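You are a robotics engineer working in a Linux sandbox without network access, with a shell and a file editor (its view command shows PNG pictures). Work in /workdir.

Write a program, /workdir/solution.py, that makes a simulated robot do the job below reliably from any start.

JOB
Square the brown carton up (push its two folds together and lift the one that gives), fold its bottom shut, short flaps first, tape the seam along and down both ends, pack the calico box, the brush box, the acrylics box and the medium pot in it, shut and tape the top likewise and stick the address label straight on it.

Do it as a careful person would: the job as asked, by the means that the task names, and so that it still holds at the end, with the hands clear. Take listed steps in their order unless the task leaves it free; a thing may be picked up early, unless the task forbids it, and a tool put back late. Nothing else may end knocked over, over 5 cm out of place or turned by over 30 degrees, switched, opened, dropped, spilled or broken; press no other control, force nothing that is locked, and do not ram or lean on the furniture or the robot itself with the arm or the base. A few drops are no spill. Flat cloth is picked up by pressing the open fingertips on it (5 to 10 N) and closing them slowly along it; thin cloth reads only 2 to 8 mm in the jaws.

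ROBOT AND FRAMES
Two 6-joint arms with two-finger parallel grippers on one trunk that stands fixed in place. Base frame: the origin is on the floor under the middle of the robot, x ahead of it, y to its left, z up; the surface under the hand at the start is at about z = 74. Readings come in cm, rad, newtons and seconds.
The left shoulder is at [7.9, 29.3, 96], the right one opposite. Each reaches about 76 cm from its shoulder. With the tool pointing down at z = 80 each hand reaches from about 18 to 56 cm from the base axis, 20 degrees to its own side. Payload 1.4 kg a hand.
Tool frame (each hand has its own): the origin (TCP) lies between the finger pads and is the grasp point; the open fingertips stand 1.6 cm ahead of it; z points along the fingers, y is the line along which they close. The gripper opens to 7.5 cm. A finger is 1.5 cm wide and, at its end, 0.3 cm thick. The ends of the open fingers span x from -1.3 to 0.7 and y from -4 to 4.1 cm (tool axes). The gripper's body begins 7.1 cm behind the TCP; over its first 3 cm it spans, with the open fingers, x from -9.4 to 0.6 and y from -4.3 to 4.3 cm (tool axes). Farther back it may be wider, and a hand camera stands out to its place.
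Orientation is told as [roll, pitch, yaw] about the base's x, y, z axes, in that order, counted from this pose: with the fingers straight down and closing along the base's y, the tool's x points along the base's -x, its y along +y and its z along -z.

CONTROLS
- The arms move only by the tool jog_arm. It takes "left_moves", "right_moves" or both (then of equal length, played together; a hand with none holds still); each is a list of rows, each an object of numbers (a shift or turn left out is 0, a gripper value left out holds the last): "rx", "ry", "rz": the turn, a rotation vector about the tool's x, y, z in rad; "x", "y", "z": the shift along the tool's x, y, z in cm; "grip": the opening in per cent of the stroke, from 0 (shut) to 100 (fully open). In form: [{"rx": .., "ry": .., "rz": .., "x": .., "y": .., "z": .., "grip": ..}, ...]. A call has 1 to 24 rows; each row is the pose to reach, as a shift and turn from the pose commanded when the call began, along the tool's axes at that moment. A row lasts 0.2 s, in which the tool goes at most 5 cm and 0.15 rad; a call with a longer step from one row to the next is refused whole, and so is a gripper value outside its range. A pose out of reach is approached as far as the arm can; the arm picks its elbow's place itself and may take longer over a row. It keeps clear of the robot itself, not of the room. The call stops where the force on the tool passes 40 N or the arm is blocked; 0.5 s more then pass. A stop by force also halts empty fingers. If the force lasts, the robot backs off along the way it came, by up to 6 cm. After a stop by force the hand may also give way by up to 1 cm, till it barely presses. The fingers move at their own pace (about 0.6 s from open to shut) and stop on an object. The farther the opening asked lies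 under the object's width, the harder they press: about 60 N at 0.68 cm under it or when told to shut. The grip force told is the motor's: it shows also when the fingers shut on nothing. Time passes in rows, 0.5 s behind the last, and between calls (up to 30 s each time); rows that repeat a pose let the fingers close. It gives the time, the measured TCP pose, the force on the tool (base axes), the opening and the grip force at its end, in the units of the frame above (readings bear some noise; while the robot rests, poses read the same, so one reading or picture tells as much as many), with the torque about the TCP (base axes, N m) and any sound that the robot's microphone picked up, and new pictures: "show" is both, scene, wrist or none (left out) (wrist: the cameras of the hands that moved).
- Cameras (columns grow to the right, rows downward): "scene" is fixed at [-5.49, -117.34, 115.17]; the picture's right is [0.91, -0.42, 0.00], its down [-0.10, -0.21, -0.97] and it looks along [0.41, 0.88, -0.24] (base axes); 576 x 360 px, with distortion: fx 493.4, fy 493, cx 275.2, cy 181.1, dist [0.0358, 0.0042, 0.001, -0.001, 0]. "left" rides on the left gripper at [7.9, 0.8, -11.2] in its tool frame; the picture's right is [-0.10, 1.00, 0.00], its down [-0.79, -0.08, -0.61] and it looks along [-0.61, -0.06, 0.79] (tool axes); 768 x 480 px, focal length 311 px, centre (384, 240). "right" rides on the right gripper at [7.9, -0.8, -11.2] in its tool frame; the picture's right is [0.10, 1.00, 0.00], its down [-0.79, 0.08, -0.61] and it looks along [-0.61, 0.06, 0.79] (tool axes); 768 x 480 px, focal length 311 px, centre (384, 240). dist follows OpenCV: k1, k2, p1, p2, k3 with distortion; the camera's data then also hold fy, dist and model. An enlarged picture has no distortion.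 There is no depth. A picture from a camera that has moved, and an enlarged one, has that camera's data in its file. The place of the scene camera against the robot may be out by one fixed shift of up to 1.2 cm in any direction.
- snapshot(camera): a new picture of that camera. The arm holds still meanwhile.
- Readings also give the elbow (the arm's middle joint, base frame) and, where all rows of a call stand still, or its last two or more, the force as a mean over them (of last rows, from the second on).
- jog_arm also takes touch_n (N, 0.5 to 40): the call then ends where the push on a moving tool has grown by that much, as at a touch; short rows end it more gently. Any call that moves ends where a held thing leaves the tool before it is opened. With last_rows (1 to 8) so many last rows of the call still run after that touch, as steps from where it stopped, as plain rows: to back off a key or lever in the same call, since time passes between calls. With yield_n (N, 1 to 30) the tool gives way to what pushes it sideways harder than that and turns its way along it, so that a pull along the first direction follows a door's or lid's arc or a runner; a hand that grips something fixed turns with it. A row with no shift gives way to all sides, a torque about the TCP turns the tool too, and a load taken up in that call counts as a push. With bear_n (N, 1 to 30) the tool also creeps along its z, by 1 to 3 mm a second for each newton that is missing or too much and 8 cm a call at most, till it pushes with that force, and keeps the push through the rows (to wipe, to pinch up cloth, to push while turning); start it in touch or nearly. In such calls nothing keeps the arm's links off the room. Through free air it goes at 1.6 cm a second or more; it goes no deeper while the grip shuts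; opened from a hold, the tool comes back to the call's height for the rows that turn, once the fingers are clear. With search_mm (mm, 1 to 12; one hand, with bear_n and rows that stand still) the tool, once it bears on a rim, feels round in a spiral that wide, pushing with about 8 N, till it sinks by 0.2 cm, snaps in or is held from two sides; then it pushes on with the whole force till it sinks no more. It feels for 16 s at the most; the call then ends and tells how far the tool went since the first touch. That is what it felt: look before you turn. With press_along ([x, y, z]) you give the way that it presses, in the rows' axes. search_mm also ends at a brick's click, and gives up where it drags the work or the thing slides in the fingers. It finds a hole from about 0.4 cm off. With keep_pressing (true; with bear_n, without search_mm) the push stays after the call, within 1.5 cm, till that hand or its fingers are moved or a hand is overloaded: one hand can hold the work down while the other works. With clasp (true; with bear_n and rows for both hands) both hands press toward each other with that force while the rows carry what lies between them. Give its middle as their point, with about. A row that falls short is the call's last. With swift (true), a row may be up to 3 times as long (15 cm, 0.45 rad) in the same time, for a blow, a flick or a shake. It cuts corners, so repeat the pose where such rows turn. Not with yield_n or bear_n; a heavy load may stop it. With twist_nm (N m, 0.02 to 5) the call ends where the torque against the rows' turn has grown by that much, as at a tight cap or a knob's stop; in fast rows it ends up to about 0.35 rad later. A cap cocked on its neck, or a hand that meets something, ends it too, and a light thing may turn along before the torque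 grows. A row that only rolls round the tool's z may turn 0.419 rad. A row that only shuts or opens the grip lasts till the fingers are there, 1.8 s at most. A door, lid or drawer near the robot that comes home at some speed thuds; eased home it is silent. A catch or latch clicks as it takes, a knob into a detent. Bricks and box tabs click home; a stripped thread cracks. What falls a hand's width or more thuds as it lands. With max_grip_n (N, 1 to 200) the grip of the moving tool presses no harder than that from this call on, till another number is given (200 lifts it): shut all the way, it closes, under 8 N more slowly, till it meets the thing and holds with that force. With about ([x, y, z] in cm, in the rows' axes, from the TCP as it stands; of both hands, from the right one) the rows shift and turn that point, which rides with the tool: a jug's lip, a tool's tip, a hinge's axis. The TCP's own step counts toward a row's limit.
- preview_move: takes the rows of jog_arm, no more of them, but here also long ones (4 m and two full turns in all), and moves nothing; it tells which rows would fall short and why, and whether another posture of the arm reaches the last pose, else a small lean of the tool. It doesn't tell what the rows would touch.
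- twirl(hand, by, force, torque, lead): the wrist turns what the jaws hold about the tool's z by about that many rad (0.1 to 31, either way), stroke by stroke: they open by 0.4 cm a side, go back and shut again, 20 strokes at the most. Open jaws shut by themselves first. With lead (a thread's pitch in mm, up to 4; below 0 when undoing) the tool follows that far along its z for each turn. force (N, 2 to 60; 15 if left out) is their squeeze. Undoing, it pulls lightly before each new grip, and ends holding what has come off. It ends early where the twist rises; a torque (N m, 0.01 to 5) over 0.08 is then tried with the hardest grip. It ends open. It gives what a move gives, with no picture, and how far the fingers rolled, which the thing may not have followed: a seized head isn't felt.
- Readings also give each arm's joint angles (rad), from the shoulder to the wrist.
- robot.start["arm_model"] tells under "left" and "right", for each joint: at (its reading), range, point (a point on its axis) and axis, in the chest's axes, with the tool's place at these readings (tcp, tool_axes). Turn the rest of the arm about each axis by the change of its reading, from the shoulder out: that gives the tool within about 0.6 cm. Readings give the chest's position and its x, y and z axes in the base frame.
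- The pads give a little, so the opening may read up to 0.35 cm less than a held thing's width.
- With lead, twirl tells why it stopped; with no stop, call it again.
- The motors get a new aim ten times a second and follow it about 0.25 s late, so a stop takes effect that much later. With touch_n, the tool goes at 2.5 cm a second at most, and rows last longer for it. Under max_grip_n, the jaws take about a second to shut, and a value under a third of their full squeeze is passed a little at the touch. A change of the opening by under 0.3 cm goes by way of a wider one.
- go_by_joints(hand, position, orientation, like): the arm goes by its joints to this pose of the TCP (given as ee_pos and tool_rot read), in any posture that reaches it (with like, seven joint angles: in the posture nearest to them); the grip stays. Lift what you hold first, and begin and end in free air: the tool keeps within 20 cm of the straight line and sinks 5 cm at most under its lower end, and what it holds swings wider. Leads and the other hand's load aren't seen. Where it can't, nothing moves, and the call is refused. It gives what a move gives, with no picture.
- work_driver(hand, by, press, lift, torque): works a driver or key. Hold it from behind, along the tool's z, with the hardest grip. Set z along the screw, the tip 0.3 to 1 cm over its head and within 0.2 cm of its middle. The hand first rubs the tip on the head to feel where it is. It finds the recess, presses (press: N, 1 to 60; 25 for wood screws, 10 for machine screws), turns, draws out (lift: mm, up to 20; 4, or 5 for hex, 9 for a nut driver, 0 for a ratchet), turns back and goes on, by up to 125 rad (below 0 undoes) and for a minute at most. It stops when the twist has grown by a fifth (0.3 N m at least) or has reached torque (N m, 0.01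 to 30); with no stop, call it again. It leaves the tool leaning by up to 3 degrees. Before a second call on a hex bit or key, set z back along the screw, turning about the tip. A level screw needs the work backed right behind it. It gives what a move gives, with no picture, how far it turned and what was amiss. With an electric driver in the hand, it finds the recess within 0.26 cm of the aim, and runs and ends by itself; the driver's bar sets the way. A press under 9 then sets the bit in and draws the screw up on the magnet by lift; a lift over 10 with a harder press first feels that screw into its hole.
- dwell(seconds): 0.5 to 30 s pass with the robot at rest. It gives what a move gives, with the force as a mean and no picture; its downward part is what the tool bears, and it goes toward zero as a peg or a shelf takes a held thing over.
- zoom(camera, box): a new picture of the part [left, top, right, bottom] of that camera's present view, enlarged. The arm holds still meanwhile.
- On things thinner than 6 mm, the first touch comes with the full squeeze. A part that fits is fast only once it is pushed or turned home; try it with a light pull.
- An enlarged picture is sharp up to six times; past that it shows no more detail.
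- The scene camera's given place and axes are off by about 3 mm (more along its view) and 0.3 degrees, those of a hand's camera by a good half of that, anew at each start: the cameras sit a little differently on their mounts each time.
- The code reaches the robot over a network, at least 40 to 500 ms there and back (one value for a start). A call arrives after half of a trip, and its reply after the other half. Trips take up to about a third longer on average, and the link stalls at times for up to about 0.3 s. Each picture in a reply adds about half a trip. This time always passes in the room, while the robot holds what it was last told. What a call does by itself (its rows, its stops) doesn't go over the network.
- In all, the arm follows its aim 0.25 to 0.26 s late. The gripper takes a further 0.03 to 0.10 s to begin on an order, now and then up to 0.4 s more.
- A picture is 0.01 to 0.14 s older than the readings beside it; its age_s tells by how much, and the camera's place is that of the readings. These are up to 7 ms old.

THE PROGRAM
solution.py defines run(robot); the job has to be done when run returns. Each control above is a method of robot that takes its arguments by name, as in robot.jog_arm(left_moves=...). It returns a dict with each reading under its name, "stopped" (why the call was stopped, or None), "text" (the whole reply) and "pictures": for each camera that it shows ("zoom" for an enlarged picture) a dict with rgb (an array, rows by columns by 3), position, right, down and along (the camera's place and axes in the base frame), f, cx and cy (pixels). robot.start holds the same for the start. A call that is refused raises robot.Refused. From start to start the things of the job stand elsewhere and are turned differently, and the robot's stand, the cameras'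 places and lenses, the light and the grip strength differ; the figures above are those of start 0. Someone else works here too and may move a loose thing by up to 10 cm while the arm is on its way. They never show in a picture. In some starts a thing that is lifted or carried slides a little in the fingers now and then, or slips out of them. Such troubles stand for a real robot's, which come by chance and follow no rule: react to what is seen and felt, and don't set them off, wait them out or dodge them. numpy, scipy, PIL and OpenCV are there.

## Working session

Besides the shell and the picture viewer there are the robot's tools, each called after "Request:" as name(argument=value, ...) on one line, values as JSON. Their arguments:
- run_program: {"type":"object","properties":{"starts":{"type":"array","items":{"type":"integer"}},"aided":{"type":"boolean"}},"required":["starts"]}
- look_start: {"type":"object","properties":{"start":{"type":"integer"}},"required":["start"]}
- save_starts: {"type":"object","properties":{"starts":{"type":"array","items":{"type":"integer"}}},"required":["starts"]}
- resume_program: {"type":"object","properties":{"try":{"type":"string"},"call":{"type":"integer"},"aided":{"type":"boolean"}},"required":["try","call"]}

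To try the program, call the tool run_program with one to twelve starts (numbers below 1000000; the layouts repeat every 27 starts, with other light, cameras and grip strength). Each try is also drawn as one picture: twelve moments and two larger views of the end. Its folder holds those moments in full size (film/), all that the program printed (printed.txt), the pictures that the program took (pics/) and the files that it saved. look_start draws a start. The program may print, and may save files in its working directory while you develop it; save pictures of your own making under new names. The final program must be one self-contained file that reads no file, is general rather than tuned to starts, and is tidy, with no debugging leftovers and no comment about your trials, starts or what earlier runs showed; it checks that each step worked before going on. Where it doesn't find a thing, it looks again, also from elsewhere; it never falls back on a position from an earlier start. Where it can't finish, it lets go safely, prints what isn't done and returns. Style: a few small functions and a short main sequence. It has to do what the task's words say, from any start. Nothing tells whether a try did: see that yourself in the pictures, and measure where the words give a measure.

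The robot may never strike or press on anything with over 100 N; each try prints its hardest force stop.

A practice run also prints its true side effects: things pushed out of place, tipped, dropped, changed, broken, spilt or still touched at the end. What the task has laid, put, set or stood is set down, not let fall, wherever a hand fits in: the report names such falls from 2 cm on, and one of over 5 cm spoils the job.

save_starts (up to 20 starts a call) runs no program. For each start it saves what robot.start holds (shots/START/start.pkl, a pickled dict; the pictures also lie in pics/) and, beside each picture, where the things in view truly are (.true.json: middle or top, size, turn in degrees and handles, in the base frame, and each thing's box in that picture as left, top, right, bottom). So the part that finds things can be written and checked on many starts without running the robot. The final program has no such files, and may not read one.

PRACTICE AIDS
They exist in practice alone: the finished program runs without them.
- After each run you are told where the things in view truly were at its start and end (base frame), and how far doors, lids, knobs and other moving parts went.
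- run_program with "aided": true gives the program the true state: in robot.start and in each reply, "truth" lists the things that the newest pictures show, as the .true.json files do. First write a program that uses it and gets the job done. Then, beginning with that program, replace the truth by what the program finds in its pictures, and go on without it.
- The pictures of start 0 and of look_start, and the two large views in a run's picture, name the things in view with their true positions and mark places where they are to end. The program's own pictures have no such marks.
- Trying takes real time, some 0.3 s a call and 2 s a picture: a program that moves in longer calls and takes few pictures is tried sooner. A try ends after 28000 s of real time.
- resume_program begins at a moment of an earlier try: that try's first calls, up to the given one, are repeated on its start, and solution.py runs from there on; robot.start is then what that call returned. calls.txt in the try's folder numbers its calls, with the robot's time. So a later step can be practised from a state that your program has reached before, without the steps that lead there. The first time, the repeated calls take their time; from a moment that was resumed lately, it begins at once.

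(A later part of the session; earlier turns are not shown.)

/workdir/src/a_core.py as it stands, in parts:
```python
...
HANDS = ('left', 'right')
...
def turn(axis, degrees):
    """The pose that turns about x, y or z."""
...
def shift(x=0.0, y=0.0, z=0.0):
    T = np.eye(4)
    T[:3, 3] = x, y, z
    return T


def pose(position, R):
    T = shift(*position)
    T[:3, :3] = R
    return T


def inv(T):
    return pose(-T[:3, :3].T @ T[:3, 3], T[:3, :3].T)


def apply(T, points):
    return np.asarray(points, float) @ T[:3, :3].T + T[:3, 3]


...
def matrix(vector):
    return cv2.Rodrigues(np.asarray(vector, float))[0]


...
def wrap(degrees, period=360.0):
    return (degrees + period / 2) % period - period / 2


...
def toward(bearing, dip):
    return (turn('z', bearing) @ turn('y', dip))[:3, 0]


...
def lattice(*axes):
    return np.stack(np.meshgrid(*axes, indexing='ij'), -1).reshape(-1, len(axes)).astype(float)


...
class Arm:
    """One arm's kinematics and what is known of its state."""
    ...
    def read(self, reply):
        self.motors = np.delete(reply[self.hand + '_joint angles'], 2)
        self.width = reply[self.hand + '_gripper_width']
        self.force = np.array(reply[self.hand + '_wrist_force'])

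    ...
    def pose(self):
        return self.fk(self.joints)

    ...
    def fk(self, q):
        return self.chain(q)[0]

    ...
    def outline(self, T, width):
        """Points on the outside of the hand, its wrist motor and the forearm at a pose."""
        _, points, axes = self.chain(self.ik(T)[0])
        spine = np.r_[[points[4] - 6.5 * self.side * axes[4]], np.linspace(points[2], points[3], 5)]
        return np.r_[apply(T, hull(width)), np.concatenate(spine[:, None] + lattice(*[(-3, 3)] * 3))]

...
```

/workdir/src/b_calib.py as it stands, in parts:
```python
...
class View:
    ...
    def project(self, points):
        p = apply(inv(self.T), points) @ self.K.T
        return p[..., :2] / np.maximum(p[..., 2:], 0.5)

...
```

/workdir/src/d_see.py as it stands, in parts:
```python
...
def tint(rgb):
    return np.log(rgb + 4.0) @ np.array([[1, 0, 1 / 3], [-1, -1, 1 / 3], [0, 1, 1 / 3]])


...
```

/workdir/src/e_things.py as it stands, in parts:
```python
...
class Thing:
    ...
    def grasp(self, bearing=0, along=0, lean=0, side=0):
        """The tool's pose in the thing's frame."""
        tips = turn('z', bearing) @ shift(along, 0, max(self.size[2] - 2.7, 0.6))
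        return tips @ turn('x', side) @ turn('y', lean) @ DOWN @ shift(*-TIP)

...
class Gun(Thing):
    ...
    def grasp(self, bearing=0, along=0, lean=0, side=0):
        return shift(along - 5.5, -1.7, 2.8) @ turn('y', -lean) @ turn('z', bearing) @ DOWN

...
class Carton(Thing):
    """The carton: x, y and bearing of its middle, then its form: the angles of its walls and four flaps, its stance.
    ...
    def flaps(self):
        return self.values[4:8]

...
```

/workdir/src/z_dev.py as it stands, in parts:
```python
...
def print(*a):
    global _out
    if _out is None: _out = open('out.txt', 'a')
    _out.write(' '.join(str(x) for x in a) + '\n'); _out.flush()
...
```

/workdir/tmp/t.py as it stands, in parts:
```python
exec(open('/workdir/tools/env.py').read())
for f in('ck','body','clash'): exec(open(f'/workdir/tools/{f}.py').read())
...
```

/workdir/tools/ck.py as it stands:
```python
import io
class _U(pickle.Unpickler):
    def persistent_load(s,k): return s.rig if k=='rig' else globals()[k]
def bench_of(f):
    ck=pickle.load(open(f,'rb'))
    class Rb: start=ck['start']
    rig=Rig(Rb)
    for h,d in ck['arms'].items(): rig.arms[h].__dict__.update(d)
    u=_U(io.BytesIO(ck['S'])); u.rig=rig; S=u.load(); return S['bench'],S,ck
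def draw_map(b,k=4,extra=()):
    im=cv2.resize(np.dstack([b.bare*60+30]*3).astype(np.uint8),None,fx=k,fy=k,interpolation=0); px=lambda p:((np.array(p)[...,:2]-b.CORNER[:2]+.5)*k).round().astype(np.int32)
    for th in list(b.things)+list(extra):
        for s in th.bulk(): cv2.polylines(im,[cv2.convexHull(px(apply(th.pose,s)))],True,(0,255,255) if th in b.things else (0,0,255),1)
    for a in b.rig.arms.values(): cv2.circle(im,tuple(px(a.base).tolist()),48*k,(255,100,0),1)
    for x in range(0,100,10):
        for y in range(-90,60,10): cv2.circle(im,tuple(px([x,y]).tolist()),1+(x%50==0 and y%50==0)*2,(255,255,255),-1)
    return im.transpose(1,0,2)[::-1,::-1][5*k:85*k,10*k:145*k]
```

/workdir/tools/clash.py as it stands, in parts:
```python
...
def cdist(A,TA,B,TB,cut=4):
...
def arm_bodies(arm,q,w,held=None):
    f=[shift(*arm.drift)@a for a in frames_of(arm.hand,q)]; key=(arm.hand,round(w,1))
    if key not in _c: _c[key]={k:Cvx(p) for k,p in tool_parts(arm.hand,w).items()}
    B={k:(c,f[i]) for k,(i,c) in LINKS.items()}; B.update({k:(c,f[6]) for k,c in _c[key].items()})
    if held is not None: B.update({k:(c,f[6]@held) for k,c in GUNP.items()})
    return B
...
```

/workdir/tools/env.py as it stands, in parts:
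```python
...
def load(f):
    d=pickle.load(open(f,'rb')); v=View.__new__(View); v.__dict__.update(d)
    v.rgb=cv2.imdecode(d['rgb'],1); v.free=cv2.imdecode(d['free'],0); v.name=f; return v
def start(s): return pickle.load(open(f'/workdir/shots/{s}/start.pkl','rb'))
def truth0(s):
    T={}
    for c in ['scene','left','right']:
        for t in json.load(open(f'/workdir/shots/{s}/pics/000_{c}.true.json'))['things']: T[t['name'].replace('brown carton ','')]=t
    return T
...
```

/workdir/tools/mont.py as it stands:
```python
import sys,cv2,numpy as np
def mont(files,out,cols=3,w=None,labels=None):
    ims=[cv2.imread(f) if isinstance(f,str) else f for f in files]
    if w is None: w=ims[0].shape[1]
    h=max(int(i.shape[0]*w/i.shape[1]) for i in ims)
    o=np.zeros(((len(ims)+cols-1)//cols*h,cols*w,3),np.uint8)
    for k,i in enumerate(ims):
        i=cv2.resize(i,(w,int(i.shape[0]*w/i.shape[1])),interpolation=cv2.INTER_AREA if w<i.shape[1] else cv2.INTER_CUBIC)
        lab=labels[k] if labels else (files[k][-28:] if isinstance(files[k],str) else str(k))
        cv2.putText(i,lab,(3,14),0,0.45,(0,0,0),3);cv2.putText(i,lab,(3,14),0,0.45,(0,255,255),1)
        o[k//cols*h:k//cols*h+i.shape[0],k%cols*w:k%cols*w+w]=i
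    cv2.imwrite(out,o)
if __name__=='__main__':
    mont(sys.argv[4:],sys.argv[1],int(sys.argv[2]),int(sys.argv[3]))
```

```bash
cd /workdir && cat > tmp/t1.py <<'E'
exec(open('tools/env.py').read())
L=pickle.load(open('runs/108_start16/log.pkl','rb'))
for n,k,r in L:
    if n in(131,148):
        print(n,[t['name'].replace('brown carton','c') for t in r['truth']])
        for t in r['truth']:
            if 'tape' in t['name']: print(t)
E
python3 tmp/t1.py; cat src/b_calib.py | sed -n 1,60p
```

```text
131 ['c', 'calico box', 'c inside', 'brush box', 'acrylics box', 'medium pot', 'address label', 'c front bottom flap', 'c back bottom flap', 'c right bottom flap', 'c left bottom flap', 'red tape gun', 'c back wall', 'c right wall', 'c left wall', 'c front top flap']
{'name': 'red tape gun', 'centre': [57.5, -50.2, 76.9], 'size': [30.7, 12.5, 5.8], 'yaw': 36.0, 'tilt': 0, 'foot_top_z': [74.0, 79.8], 'handles': [[51.0, -57.1, 76.9]]}
148 ['c', 'calico box', 'c inside', 'brush box', 'acrylics box', 'medium pot', 'address label', 'c back bottom flap', 'c back wall', 'red tape gun', 'c left bottom flap', 'c right bottom flap', 'c front bottom flap', 'c left wall', 'c back top flap', 'c right wall']
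{'name': 'red tape gun', 'centre': [41.7, -13.4, 107.5], 'size': [30.7, 12.5, 5.8], 'yaw': -48.0, 'tilt': 89, 'foot_top_z': [90.9, 124.0], 'handles': [[37.9, -9.3, 115.1]]}


# ---------------------------------------------------------------- pictures and calibration

def paint(image, points, value):
    cv2.fillConvexPoly(image, cv2.convexHull(points.round().astype(np.int32)), value)


class View:
    """A picture with the place of its camera."""

    def __init__(self, picture, arm=None):
        self.rgb, self.arm = picture['rgb'], arm
        self.K = np.array([[picture['f'], 0, picture['cx'] - 0.5],
                           [0, picture.get('fy', picture['f']), picture['cy'] - 0.5], [0, 0, 1]])
        self.free = np.full(self.rgb.shape[:2], 255, np.uint8)
        if arm is None:
            self.T = pose(picture['position'], np.array([picture['right'], picture['down'], picture['along']]).T)
            if 'dist' in picture:
                self.rgb = cv2.undistort(self.rgb, self.K, np.array(picture['dist'], float))
        else:
            self.motors, self.grey = arm.joints - arm.offset, arm.grey
            self.T = arm.pose @ arm.camera
            self.mask_gripper(arm)

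    def mask_gripper(self, arm):
        half = arm.width / 2
        finger = np.array([[x, half + y, z] for xs, ys, z in (((-1.5, 0.9), (-0.3, 0.7), 2.0),
                                                            ((-9.4, 1.0), (-0.3, 2.2), -6.5))
                           for x in xs for y in ys])
        body = [[x, y, z] for x in (-9.4, 1.0) for y in (-max(half + 2.2, 4.4), max(half + 2.2, 4.4))
                for z in (-6.6, -12)]
        for part in (finger, finger * [1, -1, 1], body):
            paint(self.free, self.project(apply(arm.pose, part)), 0)

    def project(self, points):
        p = apply(inv(self.T), points) @ self.K.T
        return p[..., :2] / np.maximum(p[..., 2:], 0.5)

    def rays(self, pixels):
        pixels = np.asarray(pixels, float)
        ones = np.ones(pixels.shape[:-1] + (1,))
        return np.concatenate([pixels, ones], -1) @ np.linalg.inv(self.K).T @ self.T[:3, :3].T

    def cast(self, points, z):
        """The x and y at which the lines of sight through points meet a level."""
        rays = points - self.T[:3, 3]
        return self.T[:2, 3] + rays[:, :2] * (z - self.T[2, 3]) / np.minimum(rays[:, 2:], -5)

    def flatten(self, frame, size, scale):
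        """The picture as it lies in a frame's xy plane (columns x, rows y), and where it is valid."""
        H = self.K @ (inv(self.T) @ frame)[:3, [0, 1, 3]] / [scale, scale, 1]
        shape = int(size[0] * scale), int(size[1] * scale)
        flat = cv2.warpPerspective(self.rgb, H, shape, flags=cv2.WARP_INVERSE_MAP | cv2.INTER_LINEAR)
        valid = cv2.warpPerspective(self.free, H, shape, flags=cv2.WARP_INVERSE_MAP | cv2.INTER_NEAREST)
        rows, columns = np.ogrid[:shape[1], :shape[0]]
        valid[H[2, 0] * columns + H[2, 1] * rows + H[2, 2] < 1] = 0
        return flat, valid
```

```bash
cd /workdir && cat > tools/t_roll.py <<'E'
exec(open('tools/env.py').read())
for d in sys.argv[1:]:
    L=pickle.load(open(d+'/log.pkl','rb')); txt=open(d+'/out.txt').read()
    calls={int(m[1]):m[2] for m in re.finditer(r'^\[(\d+)\] (-?[\d.]+,[-\d.,]+) r',txt,re.M)}
    heard={int(m[1]):m[2] for m in re.finditer(r'\[(\d+)\] !! heard: ([a-z, ]*)',txt)}
    o=[]
    for n,k,r in L:
        T={t['name']:t for t in r.get('truth',[])}
        if n not in calls or 'red tape gun' not in T or 'brown carton' not in T: continue
        a=[float(x) for x in calls[n].split(',')]
        if len(a)<5 or abs(a[3])+abs(a[4])<1: continue
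        g,c=T['red tape gun'],T['brown carton']; up=c['centre'][2]<82; yaw=-42+wrap(c['yaw']+42,180)
        K=shift(*(np.array(c['centre'][:2])+7.68*(-1 if up else 1)*toward(yaw+90,0)[:2]),83.95+.35 if up else 91.55)@turn('z',yaw)
        h=np.subtract(g['handles'][0],g['centre'])
        def R_(p): return (turn('z',yaw+p[0])@turn('x',90+p[1])@turn('z',p[2]-90))[:3,:3]
        p=least_squares(lambda p:np.r_[(R_(p)@[-9.4,-1.7,0]-h)/.05,(np.degrees(np.arccos(R_(p)[2,2]))-g['tilt'])/.3,p[0]/10],[0,0,a[2]]).x
        x=apply(inv(K),g['centre']+R_(p)@[14.15,-5.05,-.15])
        o.append(('\n  ' if a[:2]==[12.7,-5] else '')+f"{x[0]:.0f}:{x[1]:.1f}/{p[1]:.0f}"+(f"/{p[0]:.0f}" if a[2]>20 else '')+''.join(w[0] for w in heard.get(n,'').replace(' ','').split(',') if w))
    print(d[5:],' '.join(o))
E
python3 tools/t_roll.py runs/{092_start1,093_start31,103_start12,103_start16,103_start24,108_start10,108_start16,108_start24,108_start25}
```

```text
092_start1 
  12:-0.4/0 12:-0.4/0r 12:-0.4/0 13:-0.4/0r 12:-0.4/0 10:-0.4/1r 7:0.0/1rr 6:-0.0/1 6:-0.1/1r -2:-0.1/1/2rrr -2:-0.1/1/1 -3:-0.2/1/2 -8:-0.3/1/2rr -9:-0.4/-1/2r -10:-0.7/-1/1 -13:-0.2/8/3r -13:-0.4/8/2 -13:-0.4/8/2 -13:-0.0/9/2r -13:0.3/9/3 
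  12:-0.4/-0r 12:-0.5/0 12:-1.1/-1r 12:-1.3/-1 12:-1.3/-1 10:-0.1/1 6:-0.2/1r 6:-0.1/1 5:-0.3/1r -2:-0.1/1/2rr -2:-0.1/1/2 -3:-0.2/1/1 -7:-0.1/0/3r -7:-0.3/0/2r -8:-0.0/1/1 -9:-0.3/-1/3r -10:-0.5/-1/2 -10:-0.4/0/1 -13:-0.5/7/3r -13:-0.4/8/3r -13:-0.3/8/3sr
093_start31 
  12:-0.2/-0 12:-0.2/-0r 13:-0.3/-0r 12:-0.3/-0 10:0.4/1r 7:0.0/1rr 7:-0.3/0 6:0.1/1 -2:-0.4/0/3rr -2:-0.4/0/3 -2:-0.4/0/2r -7:-0.8/0/1r -9:-0.6/-1/2r -9:-0.7/-1/1 -13:-0.9/6/-1r -13:-0.4/6/-2r 
  13:-0.6/-1r 13:-0.5/-1 13:-0.4/-1srr 13:-0.4/-1 10:-0.1/-0r 7:-0.3/0r 7:-0.4/-0 6:-0.4/-0 -1:-0.5/0/2rr -1:-0.5/0/1 -2:-0.6/0/1r -6:-0.9/-1/1rr -6:-0.8/-1/1 -7:-0.6/-1/1r -8:-0.7/-1/1 -8:-0.9/-2/2 -9:-0.8/-1/1 -12:-0.8/6/2r -12:-0.7/7/2rsr
103_start12 
  13:-0.3/-0 12:-0.2/-0 12:-0.2/-0 13:-1.0/-1rr 13:-1.0/-1 10:0.1/-0r 7:-0.5/0r 6:-0.5/0 5:-0.6/0r -2:-0.6/0/1rr -7:-0.7/0/1rr -9:-0.6/-1/1r -9:-0.8/-1/0 -12:-0.9/6/-1r -13:-1.0/5/-0 -13:-0.7/6/-2r 
  13:0.6/3r 13:0.6/3 13:0.6/3 12:0.5/3sr 13:0.4/3r 13:0.4/3 10:1.1/4r 7:1.0/4rr 6:1.1/4 5:1.0/4r -2:1.2/4/3rr -7:1.3/3/3rr -7:1.2/3/2 -7:1.2/3/2 -9:1.0/2/3r -9:1.1/2/4 -13:0.9/9/4r -13:1.1/10/4rsr
103_start16 
  13:-0.4/-0 13:-1.1/-1r 13:-1.0/-1 10:-0.5/0r 7:-0.7/0rr 6:-0.6/-0 6:-0.6/-0 -2:-0.9/0/2rr -7:-1.5/-1/2rr -8:-1.5/-2/1 -9:-1.3/-2/2 -13:-1.7/4/-0sr -13:-1.4/5/-0 -12:-0.4/6/-3r
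103_start24 
  13:-0.1/-0 13:-0.7/-1rr 13:-0.8/-1 10:0.0/-0r 7:-0.3/0rr 7:-0.2/-0 6:-0.3/-0 -2:-0.3/0/1rr -7:-0.5/0/1rr -8:-0.3/-1/1r -9:-0.5/-1/0 -12:-0.2/6/-1r -12:-0.2/6/-1 -13:-0.1/6/-3r
108_start10 
  12:1.0/3r 13:1.1/3 13:0.4/2r 13:0.5/2 10:1.0/3r 7:1.4/4rr 6:1.4/4 5:1.4/4r -2:1.0/4/2rrr -8:0.6/3/4rr -9:0.7/2/3 -9:0.6/2/3r -10:0.5/2/2 -13:0.3/7/1r -13:0.2/7/0 -13:1.1/6/-1r -13:1.1/6/-1
108_start16 
  12:-0.7/-0 12:-1.4/-1rr 12:-1.4/-1 10:-0.6/-0r 6:-0.9/0r 6:-0.8/-0 6:-0.9/-0r -2:-1.4/-1/2r -7:-1.4/-1/1s -7:-1.4/-1/1 -8:-1.6/-2/1 -9:-1.5/-1/0 -10:-1.4/-1/0 -13:-1.6/6/-0r -13:-1.3/6/-2 
  12:-1.1/-1 12:-1.1/-1 12:-1.0/-1rr 10:-0.5/0 7:-0.6/-0rr 6:-0.7/-0 5:-0.7/0r -2:-0.8/0/1rrr -7:-1.1/-1/1r -9:-1.0/-1/0r -9:-1.0/-1/0 -9:-1.0/-1/-0 -13:-1.0/6/-2r -13:-1.1/6/-7r 
  12:-0.4/-0 13:-0.3/-0r 9:-0.7/0r 6:-0.6/-0r -2:-0.9/0/1rrr -7:-1.5/-1/2r -10:-1.5/-1/2 -13:-0.9/6/-2sr -13:-0.7/6/-6r -13:-0.5/6/-5
108_start24 
  12:-0.3/-0 12:-0.5/-0rr 12:-0.5/-0 9:0.1/1r 7:-0.1/1rr 6:-0.0/1 5:-0.2/1r -2:-0.3/1/1rr -2:-0.3/1/-0 -7:-0.4/0/0rr -7:-0.5/-0/-1 -7:-0.4/-0/-1 -9:-0.5/-0/-1r -9:-0.3/0/0 -13:-0.7/6/-2r -13:-0.6/6/-1 -13:-0.3/6/-4r 
  13:0.4/2 13:0.4/2r 12:0.5/2r 9:0.9/3r 6:0.4/2rr 6:0.4/2 5:0.4/2r -2:0.5/2/2rrr -7:0.3/1/3r -9:0.3/1/2rr -13:0.2/6/1r -13:0.1/6/1 -13:0.2/7/1 -13:0.0/5/-2r -13:0.1/5/-1
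108_start25 
  13:-0.1/-0 13:-0.7/-1rr 13:-0.7/-1 10:-0.3/0r 7:-0.4/0rr 6:-0.4/0 5:-0.4/0r -2:-0.5/0/2rr -2:-0.4/0/3 -2:-0.5/0/2 -7:-0.7/-1/3rr -7:-0.7/0/2 -9:-0.6/-1/3r -9:-0.9/-1/2 -13:-0.9/6/4r -13:-0.9/6/4r -13:-1.0/6/4 -13:-0.8/6/1r
```

```bash
cd /workdir && cat > tmp/t2.py <<'E'
exec(open('tools/env.py').read())
for f in('body','clash'): exec(open(f'tools/{f}.py').read())
S=start(0); A={h:Arm(h,S) for h in HANDS}
for d in sorted(glob.glob('runs/*_start*')):
    if not os.path.exists(d+'/log.pkl') or not os.path.exists(d+'/out.txt'): continue
    M=[(int(m[1]),m[2],m[3]) for m in re.finditer(r"\[(\d+)\] !! (left|right) hand out of reach[^/\n]*robot's body; short by ([\d.]+)",open(d+'/out.txt').read())]
    if not M: continue
    L={n:r for n,k,r in pickle.load(open(d+'/log.pkl','rb'))}; last=None
    for n,h,s in M:
        if n not in L or h+'_joint angles' not in L[n]: continue
        q=np.delete(L[n][h+'_joint angles'],2)
        if last is not None and np.abs(q-last).max()<0.08: continue
        last=q; B=arm_bodies(A[h],q,L[n][h+'_gripper_width'])
        D=sorted((cdist(*a,*b,cut=12),ka,kb) for ka,a in B.items() if ka!='upper' for kb,b in TRUNK.items())[:3]
        print(d[5:],n,h[0],s,q,A[h].fk(q)[:3,3].round(0),' '.join(f'{x:.1f}{a}-{b[0]}' for x,a,b in D))
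E
python3 tmp/t2.py | tail -32
```

```text
075_start0 288 l 0.3 [ 1.19  0.24  2.26 -0.33  2.02  0.28] [28. -9. 90.] 4.6cam-b 5.8stalk-b 7.4j4-t
076_start10 76 l 2.7 [ 1.38  0.77  1.7   0.01  2.21 -0.4 ] [ 26. -16.  82.] 1.6elbow-t 2.1motor-b 2.8fore-t
092_start1 417 l 0.4 [ 1.02  0.88  2.25 -1.44  2.01 -1.2 ] [41. -6. 84.] 5.3j4-b 6.3fore-b 6.5br-b
092_start10 264 l 2.4 [ 1.34  0.54  2.03 -0.21  2.55 -0.15] [29. -8. 87.] 3.1elbow-t 3.7j4-t 4.1fore-t
092_start10 279 l 1.1 [ 1.34  0.65  2.04 -0.33  2.55 -0.15] [30. -8. 83.] 1.1motor-b 3.0elbow-t 3.8j4-t
093_start31 396 l 0.6 [ 1.12  0.82  2.19 -1.27  2.32 -1.18] [39. -6. 86.] 3.8j4-b 4.8br-b 5.3fore-b
103_start12 413 l 0.7 [ 0.93  0.48  2.56 -1.28  1.55  0.82] [30. -9. 88.] 5.4cam-b 5.5j4-b 6.9stalk-b
103_start12 428 l 0.5 [ 1.07  0.83  2.22 -1.42  2.15 -1.17] [40. -7. 87.] 4.5j4-b 5.6br-b 5.7fore-b
103_start24 456 l 0.7 [ 1.12  0.84  2.12 -1.29  2.33 -1.15] [40. -7. 87.] 4.5j4-b 5.5br-b 5.8fore-b
108_start10 379 l 0.4 [-1.64 -0.13  2.4   1.52  1.09 -0.9 ] [10. 35. 94.] -0.2tipA-b 2.6finA-b 5.5tipB-b
108_start24 30 r 0.6 [1.28 1.09 0.86 1.09 1.94 1.32] [23. 19. 80.] -1.6cam-b -0.0stalk-b 4.7elbow-t
108_start24 502 l 0.9 [ 1.12  0.84  2.15 -1.33  2.3  -1.17] [40. -7. 87.] 4.0j4-b 5.0br-b 5.3fore-b
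108_start25 254 r 0.9 [ 1.24  0.33  1.95  0.73  1.76 -0.65] [22. -1. 86.] 1.7finA-b 3.3body-b 5.6tipA-b
108_start25 270 r 0.8 [ 1.23  0.36  1.97  0.64  1.76 -0.65] [23. -0. 85.] 2.7finA-b 3.1body-b 6.2motor-b
108_start25 309 r 0.6 [ 1.24  0.33  1.94  0.73  1.76 -0.65] [22. -1. 86.] 1.8finA-b 3.4body-b 5.6tipA-b
108_start25 328 r 1.7 [ 1.23  0.38  1.96  0.64  1.76 -0.65] [23.  0. 84.] 2.8finA-b 3.2body-b 6.2motor-b
```

```bash
cd /workdir && python3 tools/mont.py tmp/a.png 3 480 $(ls runs/108_start16/v/*_end.jpg | tail -4) $(ls runs/103_start12/v/*_end.jpg | tail -2) && cat > tmp/t3.py <<'E'
exec(open('tools/env.py').read())
S=start(0); A={h:Arm(h,S) for h in HANDS}
for d in sorted(glob.glob('runs/*_start*')):
    if not os.path.exists(d+'/log.pkl') or not os.path.exists(d+'/out.txt'): continue
    M=[(int(m[1]),m[2],m[3]) for m in re.finditer(r"\[(\d+)\] !! (left|right) hand out of reach[^/\n]*robot's body; short by ([\d.]+)",open(d+'/out.txt').read())]
    if not M: continue
    L={n:r for n,k,r in pickle.load(open(d+'/log.pkl','rb'))}; last=None
    for n,h,s in M:
        if n not in L or h+'_joint angles' not in L[n]: continue
        q=np.delete(L[n][h+'_joint angles'],2)
        if last is not None and np.abs(q-last).max()<0.08: continue
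        last=q; P=A[h].outline(A[h].fk(q),L[n][h+'_gripper_width'])
        print(d[5:],n,'beam %.1f'%np.hypot(np.maximum(P[:,0]-11,0),np.maximum(np.abs(P[:,2]-85)-5,0)).min(),'trunk %.1f'%(np.hypot(*P[:,:2].T).min()-6),end=' | ')
E
python3 tmp/t3.py; cat tools/benches.py dryall
```

```text
075_start0 288 beam 3.7 trunk 7.0 | 076_start10 76 beam 1.5 trunk 2.0 | 092_start1 417 beam 6.4 trunk 10.8 | 092_start10 264 beam 2.4 trunk 3.1 | 092_start10 279 beam 0.1 trunk 3.1 | 093_start31 396 beam 5.3 trunk 8.5 | 103_start12 413 beam 4.6 trunk 9.8 | 103_start12 428 beam 5.9 trunk 9.5 | 103_start24 456 beam 5.9 trunk 8.6 | 108_start10 379 beam 0.0 trunk 19.7 | 108_start24 30 beam 0.0 trunk 4.7 | 108_start24 502 beam 5.5 trunk 8.5 | 108_start25 254 beam 2.0 trunk 5.9 | 108_start25 270 beam 2.6 trunk 5.9 | 108_start25 309 beam 2.1 trunk 6.0 | 108_start25 328 beam 2.8 trunk 6.0 | # benches for all surveyed layouts (cached values)
exec(open('/workdir/tools/env.py').read()); exec(open('/workdir/tools/ck.py').read())
def bench_for(s):
    global survey
    d=sorted(glob.glob(f'/workdir/runs/*_start{s}/v/*_sv15.pkl'))[-1].split('/v/')[0]; ck=pickle.load(open(d+'/ck_cal.pkl','rb'))
    class Rb: start=ck['start']
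    rig=Rig(Rb)
    for h,e in ck['arms'].items(): rig.arms[h].__dict__.update(e)
    c=f'/workdir/tmp/bench{s}.pkl'
    if not os.path.exists(c):
        survey=lambda rig:survey_views(d)[0]; b=Bench(rig); pickle.dump(([t.values for t in b.things],b.bare),open(c,'wb'))
    V,bare=pickle.load(open(c,'rb')); b=Bench.__new__(Bench); b.rig,b.carton,b.gun,b.label,b.goods=rig,Carton(),Gun(),Label(),goods(); b.things=[b.carton,b.gun,b.label]+b.goods; b.bare=bare
    for t,v in zip(b.things,V): t.values=v
    b.truth=ck['truth']; return b
ALL=sorted({int(f.split('_start')[1].split('/')[0]) for f in glob.glob('/workdir/runs/*/v/*_sv15.pkl')})
#!/bin/bash
# ./dryall starts... : dry runs, two at a time, worst value per kind of message
cd /workdir; mkdir -p tmp/d; rm -f tmp/d/*
printf '%s\n' "$@" | xargs -P2 -I{} sh -c 'python3 tools/dry.py {} > tmp/d/{}.txt 2>&1'
python3 - <<'P'
import glob,re,collections
D=collections.defaultdict(dict)
for f in sorted(glob.glob('/workdir/tmp/d/*.txt'),key=lambda f:int(f.split('/')[-1][:-4])):
    s=f.split('/')[-1][:-4]
    for l in open(f):
        l=l.strip()
        if l.startswith(('##','style','end ')): continue
        m=re.match(r'lean (\w+):\d+ (\w+) ([\d.]+)cm (\d+)deg',l)
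        if m: k=f'lean {m[1]} {m[2]}'; D[k][s]=min(D[k].get(s,(0,'')),(-int(m[4]),'' if m[3]=='0.0' else m[3]+'cm')); continue
        m=re.match(r'([\w>]+) \d+ (.*)',l)
        if not m or l.startswith('at'): print(s,l); continue
        for p in m[2].split('; '):
            w=p.split()
            if w[0]=='limit': k,v=f'{m[1]} limit {w[1]} {w[2]}',(-float(w[3]),'')
            else: k,v=f"{m[1].replace('>travel>swing','>T').replace('persevere>','')} {w[0]}",(float(w[1]),w[2])
            D[k][s]=min(D[k].get(s,(9,'')),v)
for k,d in D.items():
    o=sorted(d.items(),key=lambda t:t[1]); print(k,f'n={len(d)}:',', '.join(f'{s}: {v[0]} {v[1]}' for s,v in o[:3]))
P
```

View /workdir/tmp/a.png

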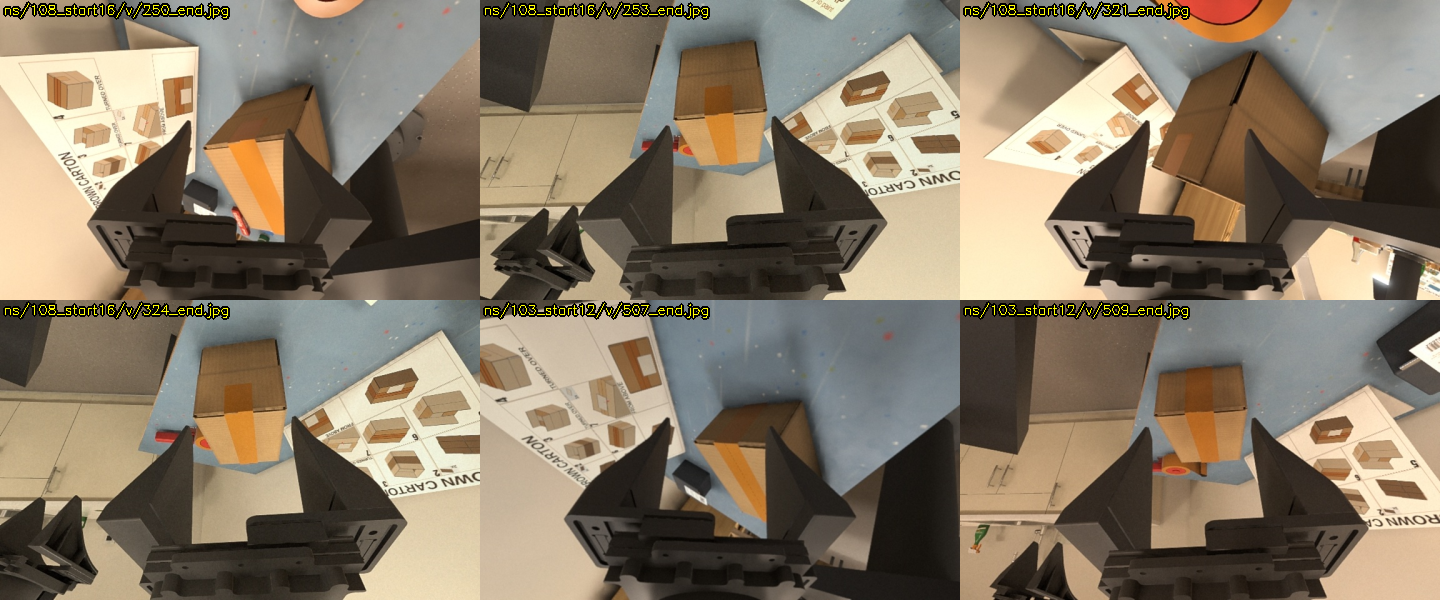

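```bash
cd /workdir && cat > tmp/t4.py <<'E'
exec(open('tools/env.py').read())
for d in sys.argv[1:]:
    L=pickle.load(open(d+'/log.pkl','rb')); ck=pickle.load(open(d+'/ck_cal.pkl','rb')); A=Arm('right',ck['start']); A.__dict__.update(ck['arms']['right'])
    o=[];last=None;cnt=0
    for n,k,r in L:
        T={t['name']:t for t in r.get('truth',[])}
        if k!='jog_arm' or 'red tape gun' not in T or not 1.7<r['right_gripper_width']<2.3:
            if k=='jog_arm' and not 1.7<r['right_gripper_width']<2.3: cnt=0
            continue
        cnt+=1
        if cnt>6: continue
        g=T['red tape gun']; H=A.fk(np.delete(r['right_joint angles'],2)+A.offset); G0=H@inv(Gun().grasp(180,0,20)); h=np.subtract(g['handles'][0],g['centre'])
        R_=lambda p:G0[:3,:3]@matrix(np.radians(p))
        p=least_squares(lambda p:np.r_[(R_(p)@[-9.4,-1.7,0]-h)/.05,(np.degrees(np.arccos(R_(p)[2,2]))-g['tilt'])/.4,p/10],[.1,.1,.1]).x
        x=apply(inv(pose(g['centre'],R_(p))),H[:3,3])-[-5.5,-1.7,2.8]
        o.append(('\n  '+str(n) if cnt==1 else '')+f" | {x[0]:.1f},{x[2]:.1f} p{p[1]:.1f}")
    print(d[5:],''.join(o))
E
python3 tmp/t4.py runs/{093_start10,103_start12,108_start10,108_start16,108_start24}
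cat > tmp/t5.py <<'E'
exec(open('tools/env.py').read())
def con(v,K,x,z,y=0):
    px=v.project(apply(K,lattice([x],y+np.array([-1,1,-4.2,4.2]),[z+.35]))); c=tint(np.array([cv2.getRectSubPix(v.rgb,(3,3),p).mean((0,1)) for p in px]))
    return c[:2].mean(0)-c[2:].mean(0)
for f in sorted(glob.glob('runs/*/v/*_end.pkl')):
    v=load(f)
    if v.hand!='right' or not hasattr(v,'info') or len(v.info[1])<9: continue
    c=Carton(); c.values=v.info[1]
    print(f[5:22],c.stance,' | '.join(' '.join(f'{a*100:.0f}' for a in con(v,c.mouth,11.35,z)) for z in(-1.7,-3.2,-4.7,-8,-12)[:3 if c.stance==3 else 5]))
E
python3 tmp/t5.py
```

```text
093_start10 
  103 | -2.2,-2.3 p-0.8 | -2.6,-2.1 p1.3 | -2.6,-2.2 p2.2
  192 | -0.3,-3.3 p-0.4 | -0.0,-2.9 p0.1 | 0.3,-2.6 p0.4 | 0.1,-2.9 p1.3 | -0.4,-3.1 p1.0 | -0.4,-3.1 p1.3
103_start12 
  70 | -0.3,-3.0 p-0.3 | -0.4,-2.9 p0.8 | -0.3,-3.0 p-0.4
  194 | -0.2,-3.2 p-0.7 | 0.0,-2.9 p-0.2 | -0.5,-3.0 p-0.2 | -0.7,-3.5 p-0.5 | -0.6,-3.6 p-0.5 | -0.5,-3.6 p-0.7
  454 | -0.4,-3.2 p-0.3 | -0.3,-2.9 p0.1 | -0.8,-3.0 p0.2 | -0.8,-3.4 p4.2 | -0.9,-3.5 p4.4 | -0.9,-3.5 p3.7
  546 | -0.7,-3.0 p0.9 | -0.6,-2.9 p3.2 | -0.6,-3.0 p2.2
108_start10 
  102 | -2.6,-2.8 p-0.7 | -3.0,-2.6 p0.9 | -2.9,-2.7 p-0.2
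  161 | -0.2,-2.3 p0.1 | -0.0,-2.1 p3.1 | 0.3,-1.7 p4.7 | 0.4,-2.1 p3.9 | 0.4,-2.2 p4.5 | 0.3,-2.3 p4.1
108_start16 
  70 | 0.0,-3.3 p1.4 | -0.4,-3.1 p2.2 | -0.5,-3.2 p1.3
  130 | -0.0,-2.7 p-0.1 | 0.2,-2.5 p0.9 | -0.7,-2.6 p0.0 | -0.6,-3.2 p-0.1 | -0.6,-3.2 p0.1 | -0.5,-3.2 p-0.3
  205 | 0.2,-2.8 p0.5 | 0.3,-2.6 p0.6 | -0.4,-2.8 p0.1 | -0.6,-3.3 p0.0 | -0.5,-3.2 p0.1 | -0.3,-3.3 p0.3
  278 | 0.2,-2.2 p-0.1 | 0.4,-2.0 p0.7 | -0.4,-2.1 p0.8 | -0.4,-2.7 p0.0 | -0.4,-2.7 p0.1 | -0.3,-2.7 p0.3
108_start24 
  144 | -1.1,-3.2 p0.4 | -1.3,-3.1 p0.1 | -1.4,-3.2 p-0.2
  207 | -0.2,-2.8 p0.8 | -0.0,-2.4 p1.2 | -0.4,-2.5 p1.6 | -0.4,-3.0 p1.1 | -0.4,-2.9 p1.6 | -0.5,-2.9 p1.2
  288 | 0.0,-2.2 p-0.1 | 0.2,-1.8 p0.3 | -0.3,-1.8 p3.4 | -0.2,-2.3 p3.0 | -0.4,-2.3 p2.8 | -0.2,-2.3 p3.0
070_start0/v/173_ 1 16 -42 -15 | -1 1 4 | -6 18 10 | -12 28 41 | 2 -2 -2
071_start0/v/168_ 1 5 15 12 | 4 15 14 | 5 15 13 | -2 0 1 | 0 0 4
075_start0/v/363_ 90 -10 29 -21 | -6 19 -25 | 3 7 -29 | 3 -3 -33 | 8 -10 30
082_start10/v/229 1 14 -9 -2 | 12 -6 -1 | 13 -8 -3 | 0 1 2 | -0 -0 3
087_start1/v/237_ 1 13 -6 5 | 10 -4 5 | 11 -5 1 | 0 3 3 | -1 2 5
092_start1/v/249_ 1 9 -4 6 | 8 -4 6 | 9 -2 4 | -1 -0 1 | 1 -1 1
092_start1/v/499_ 3 14 -8 -4 | 12 -6 -4 | 13 -7 -6
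092_start10/v/250 1 14 -12 -4 | 13 -8 -2 | 14 -7 -2 | -1 1 2 | -0 0 3
093_start31/v/231 1 13 -6 -5 | 14 -8 -8 | 14 -10 -7 | 0 0 1 | -0 1 4
093_start31/v/476 3 16 -12 -8 | 15 -13 -7 | 15 -15 -10
103_start12/v/244 1 13 -3 -1 | 12 -2 -2 | 10 2 1 | 1 -0 -1 | 1 -1 1
103_start12/v/507 3 14 -10 -7 | 14 -8 -6 | 14 -8 -5
103_start16/v/267 1 11 -0 3 | 12 -1 0 | 11 -3 1 | 1 1 3 | -1 -1 5
103_start24/v/264 1 12 -4 -4 | 12 -0 -2 | 10 1 -0 | -0 1 1 | 0 -1 2
108_start10/v/214 1 12 -8 -3 | 12 -4 -0 | 11 -4 -0 | 0 -1 -0 | -0 1 3
108_start16/v/178 1 12 -7 2 | 12 -4 0 | 11 -3 -1 | -1 0 -0 | 0 1 3
108_start16/v/250 1 10 5 4 | 9 3 3 | 9 3 3 | 0 -0 1 | -1 0 3
108_start16/v/321 1 3 6 18 | 5 3 15 | 8 -4 7 | -1 1 3 | -1 -1 2
108_start24/v/258 1 11 -4 -0 | 12 -1 -0 | 11 -3 -2 | 0 -0 0 | -1 1 4
108_start24/v/338 1 10 -7 2 | 10 -3 2 | 10 -5 2 | -0 0 1 | 0 1 3
108_start25/v/214 1 10 -5 7 | 11 -4 7 | 11 -1 7 | -1 -0 1 | -0 1 3
```

```bash
cd /workdir && cp -r src bak/src_108 && cat > tmp/t5.py <<'E'
exec(open('tools/env.py').read())
def con(v,K,x,z,y=0):
    px=v.project(apply(K,lattice([x],y+np.array([-1,1,-4.2,4.2]),[z+.35]))); c=tint(np.array([cv2.getRectSubPix(v.rgb,(3,3),p).mean((0,1)) for p in px]))
    return np.linalg.norm((c[:2].mean(0)-c[2:].mean(0))*[1,1,.3])
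for f in sorted(glob.glob('runs/[01][089]*/v/*_end.pkl')):
    v=load(f)
    if v.hand!='left' or not hasattr(v,'info') or len(v.info[1])<9: continue
    c=Carton(); c.values=v.info[1]
    print(f[5:22],c.stance,' '.join(f'{con(v,c.mouth,x,z)*100:.0f}' for x,z in[(-11.35,z) for z in(-8,-4.7,-3.2,-1.7)]+[(x,0) for x in np.linspace(-9.8,9.8,12)]))
print('open tops')
for f in sorted(glob.glob('runs/10*/v/*_fcar.pkl')):
    v=load(f)
    c=Carton(); c.values=v.info[1]
    if (c.stance==3 and c.flaps.max()<15) or f.endswith('108_start10/v/227_fcar.pkl'):
        c.values[8]=1; print(' '.join(f'{con(v,c.mouth,x,0)*100:.0f}' for x in np.linspace(-8,4,5)),end=' | ')
E
python3 tmp/t5.py
```

```text
082_start10/v/232 1 2 53 60 65 59 56 57 56 52 54 53 51 49 49 51 25
087_start1/v/240_ 1 2 39 42 44 57 56 56 54 51 51 51 49 48 47 49 23
092_start1/v/252_ 1 1 42 43 44 57 57 56 56 54 54 54 53 52 50 51 35
092_start1/v/501_ 3 32 31 29 30 57 59 59 56 59 57 56 57 55 52 53 43
092_start10/v/253 1 1 53 57 58 57 56 56 55 55 53 54 53 53 52 52 27
093_start31/v/234 1 2 57 60 62 49 50 49 46 46 44 44 43 39 41 37 18
093_start31/v/478 3 31 34 39 41 51 53 50 51 52 50 49 47 47 46 50 18
103_start12/v/247 1 2 69 69 70 53 52 54 52 51 51 49 47 49 46 48 42
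103_start12/v/509 3 39 43 44 48 53 55 54 55 52 51 52 50 49 47 49 12
103_start16/v/270 1 2 58 58 63 1 56 62 59 56 59 55 53 51 50 55 35
103_start24/v/267 1 3 54 68 74 52 50 52 50 52 47 49 45 45 43 41 32
108_start10/v/217 1 1 56 58 63 60 57 57 59 56 56 53 54 51 54 51 42
108_start16/v/180 1 1 1 1 65 0 1 1 1 2 1 42 57 58 55 61 30
108_start16/v/253 1 1 56 60 63 60 60 59 58 54 55 54 52 50 49 52 34
108_start16/v/324 1 2 60 63 65 61 59 57 58 57 54 56 49 50 50 50 39
108_start24/v/261 1 3 53 48 56 54 53 52 50 50 48 49 45 44 45 42 39
108_start24/v/341 1 3 55 56 59 52 52 49 49 46 49 46 45 42 40 41 32
108_start25/v/217 1 1 40 39 40 60 60 60 60 59 58 57 55 54 53 53 37
open tops
48 24 30 28 16 | 5 9 37 42 37 | 7 73 78 75 51 | 13 17 79 50 52 | 18 13 6 26 60 | 44 61 38 25 12 | 29 22 18 20 19 | 9 47 40 41 34 | 18 69 80 73 80 | 34 15 108 99 67 | 31 7 6 5 56 | 26 40 36 16 12 | 20 18 16 11 13 | 53 53 53 55 56 | 16 24 37 37 30 | 52 58 60 64 64 | 33 22 20 23 8 | 7 49 29 13 11 | 44 70 63 55 77 | 27 12 113 49 59 | 28 44 58 15 11 | 12 5 4 57 34 | 27 40 32 14 12 | 32 23 20 21 15 | 17 18 7 11 6 | 
```

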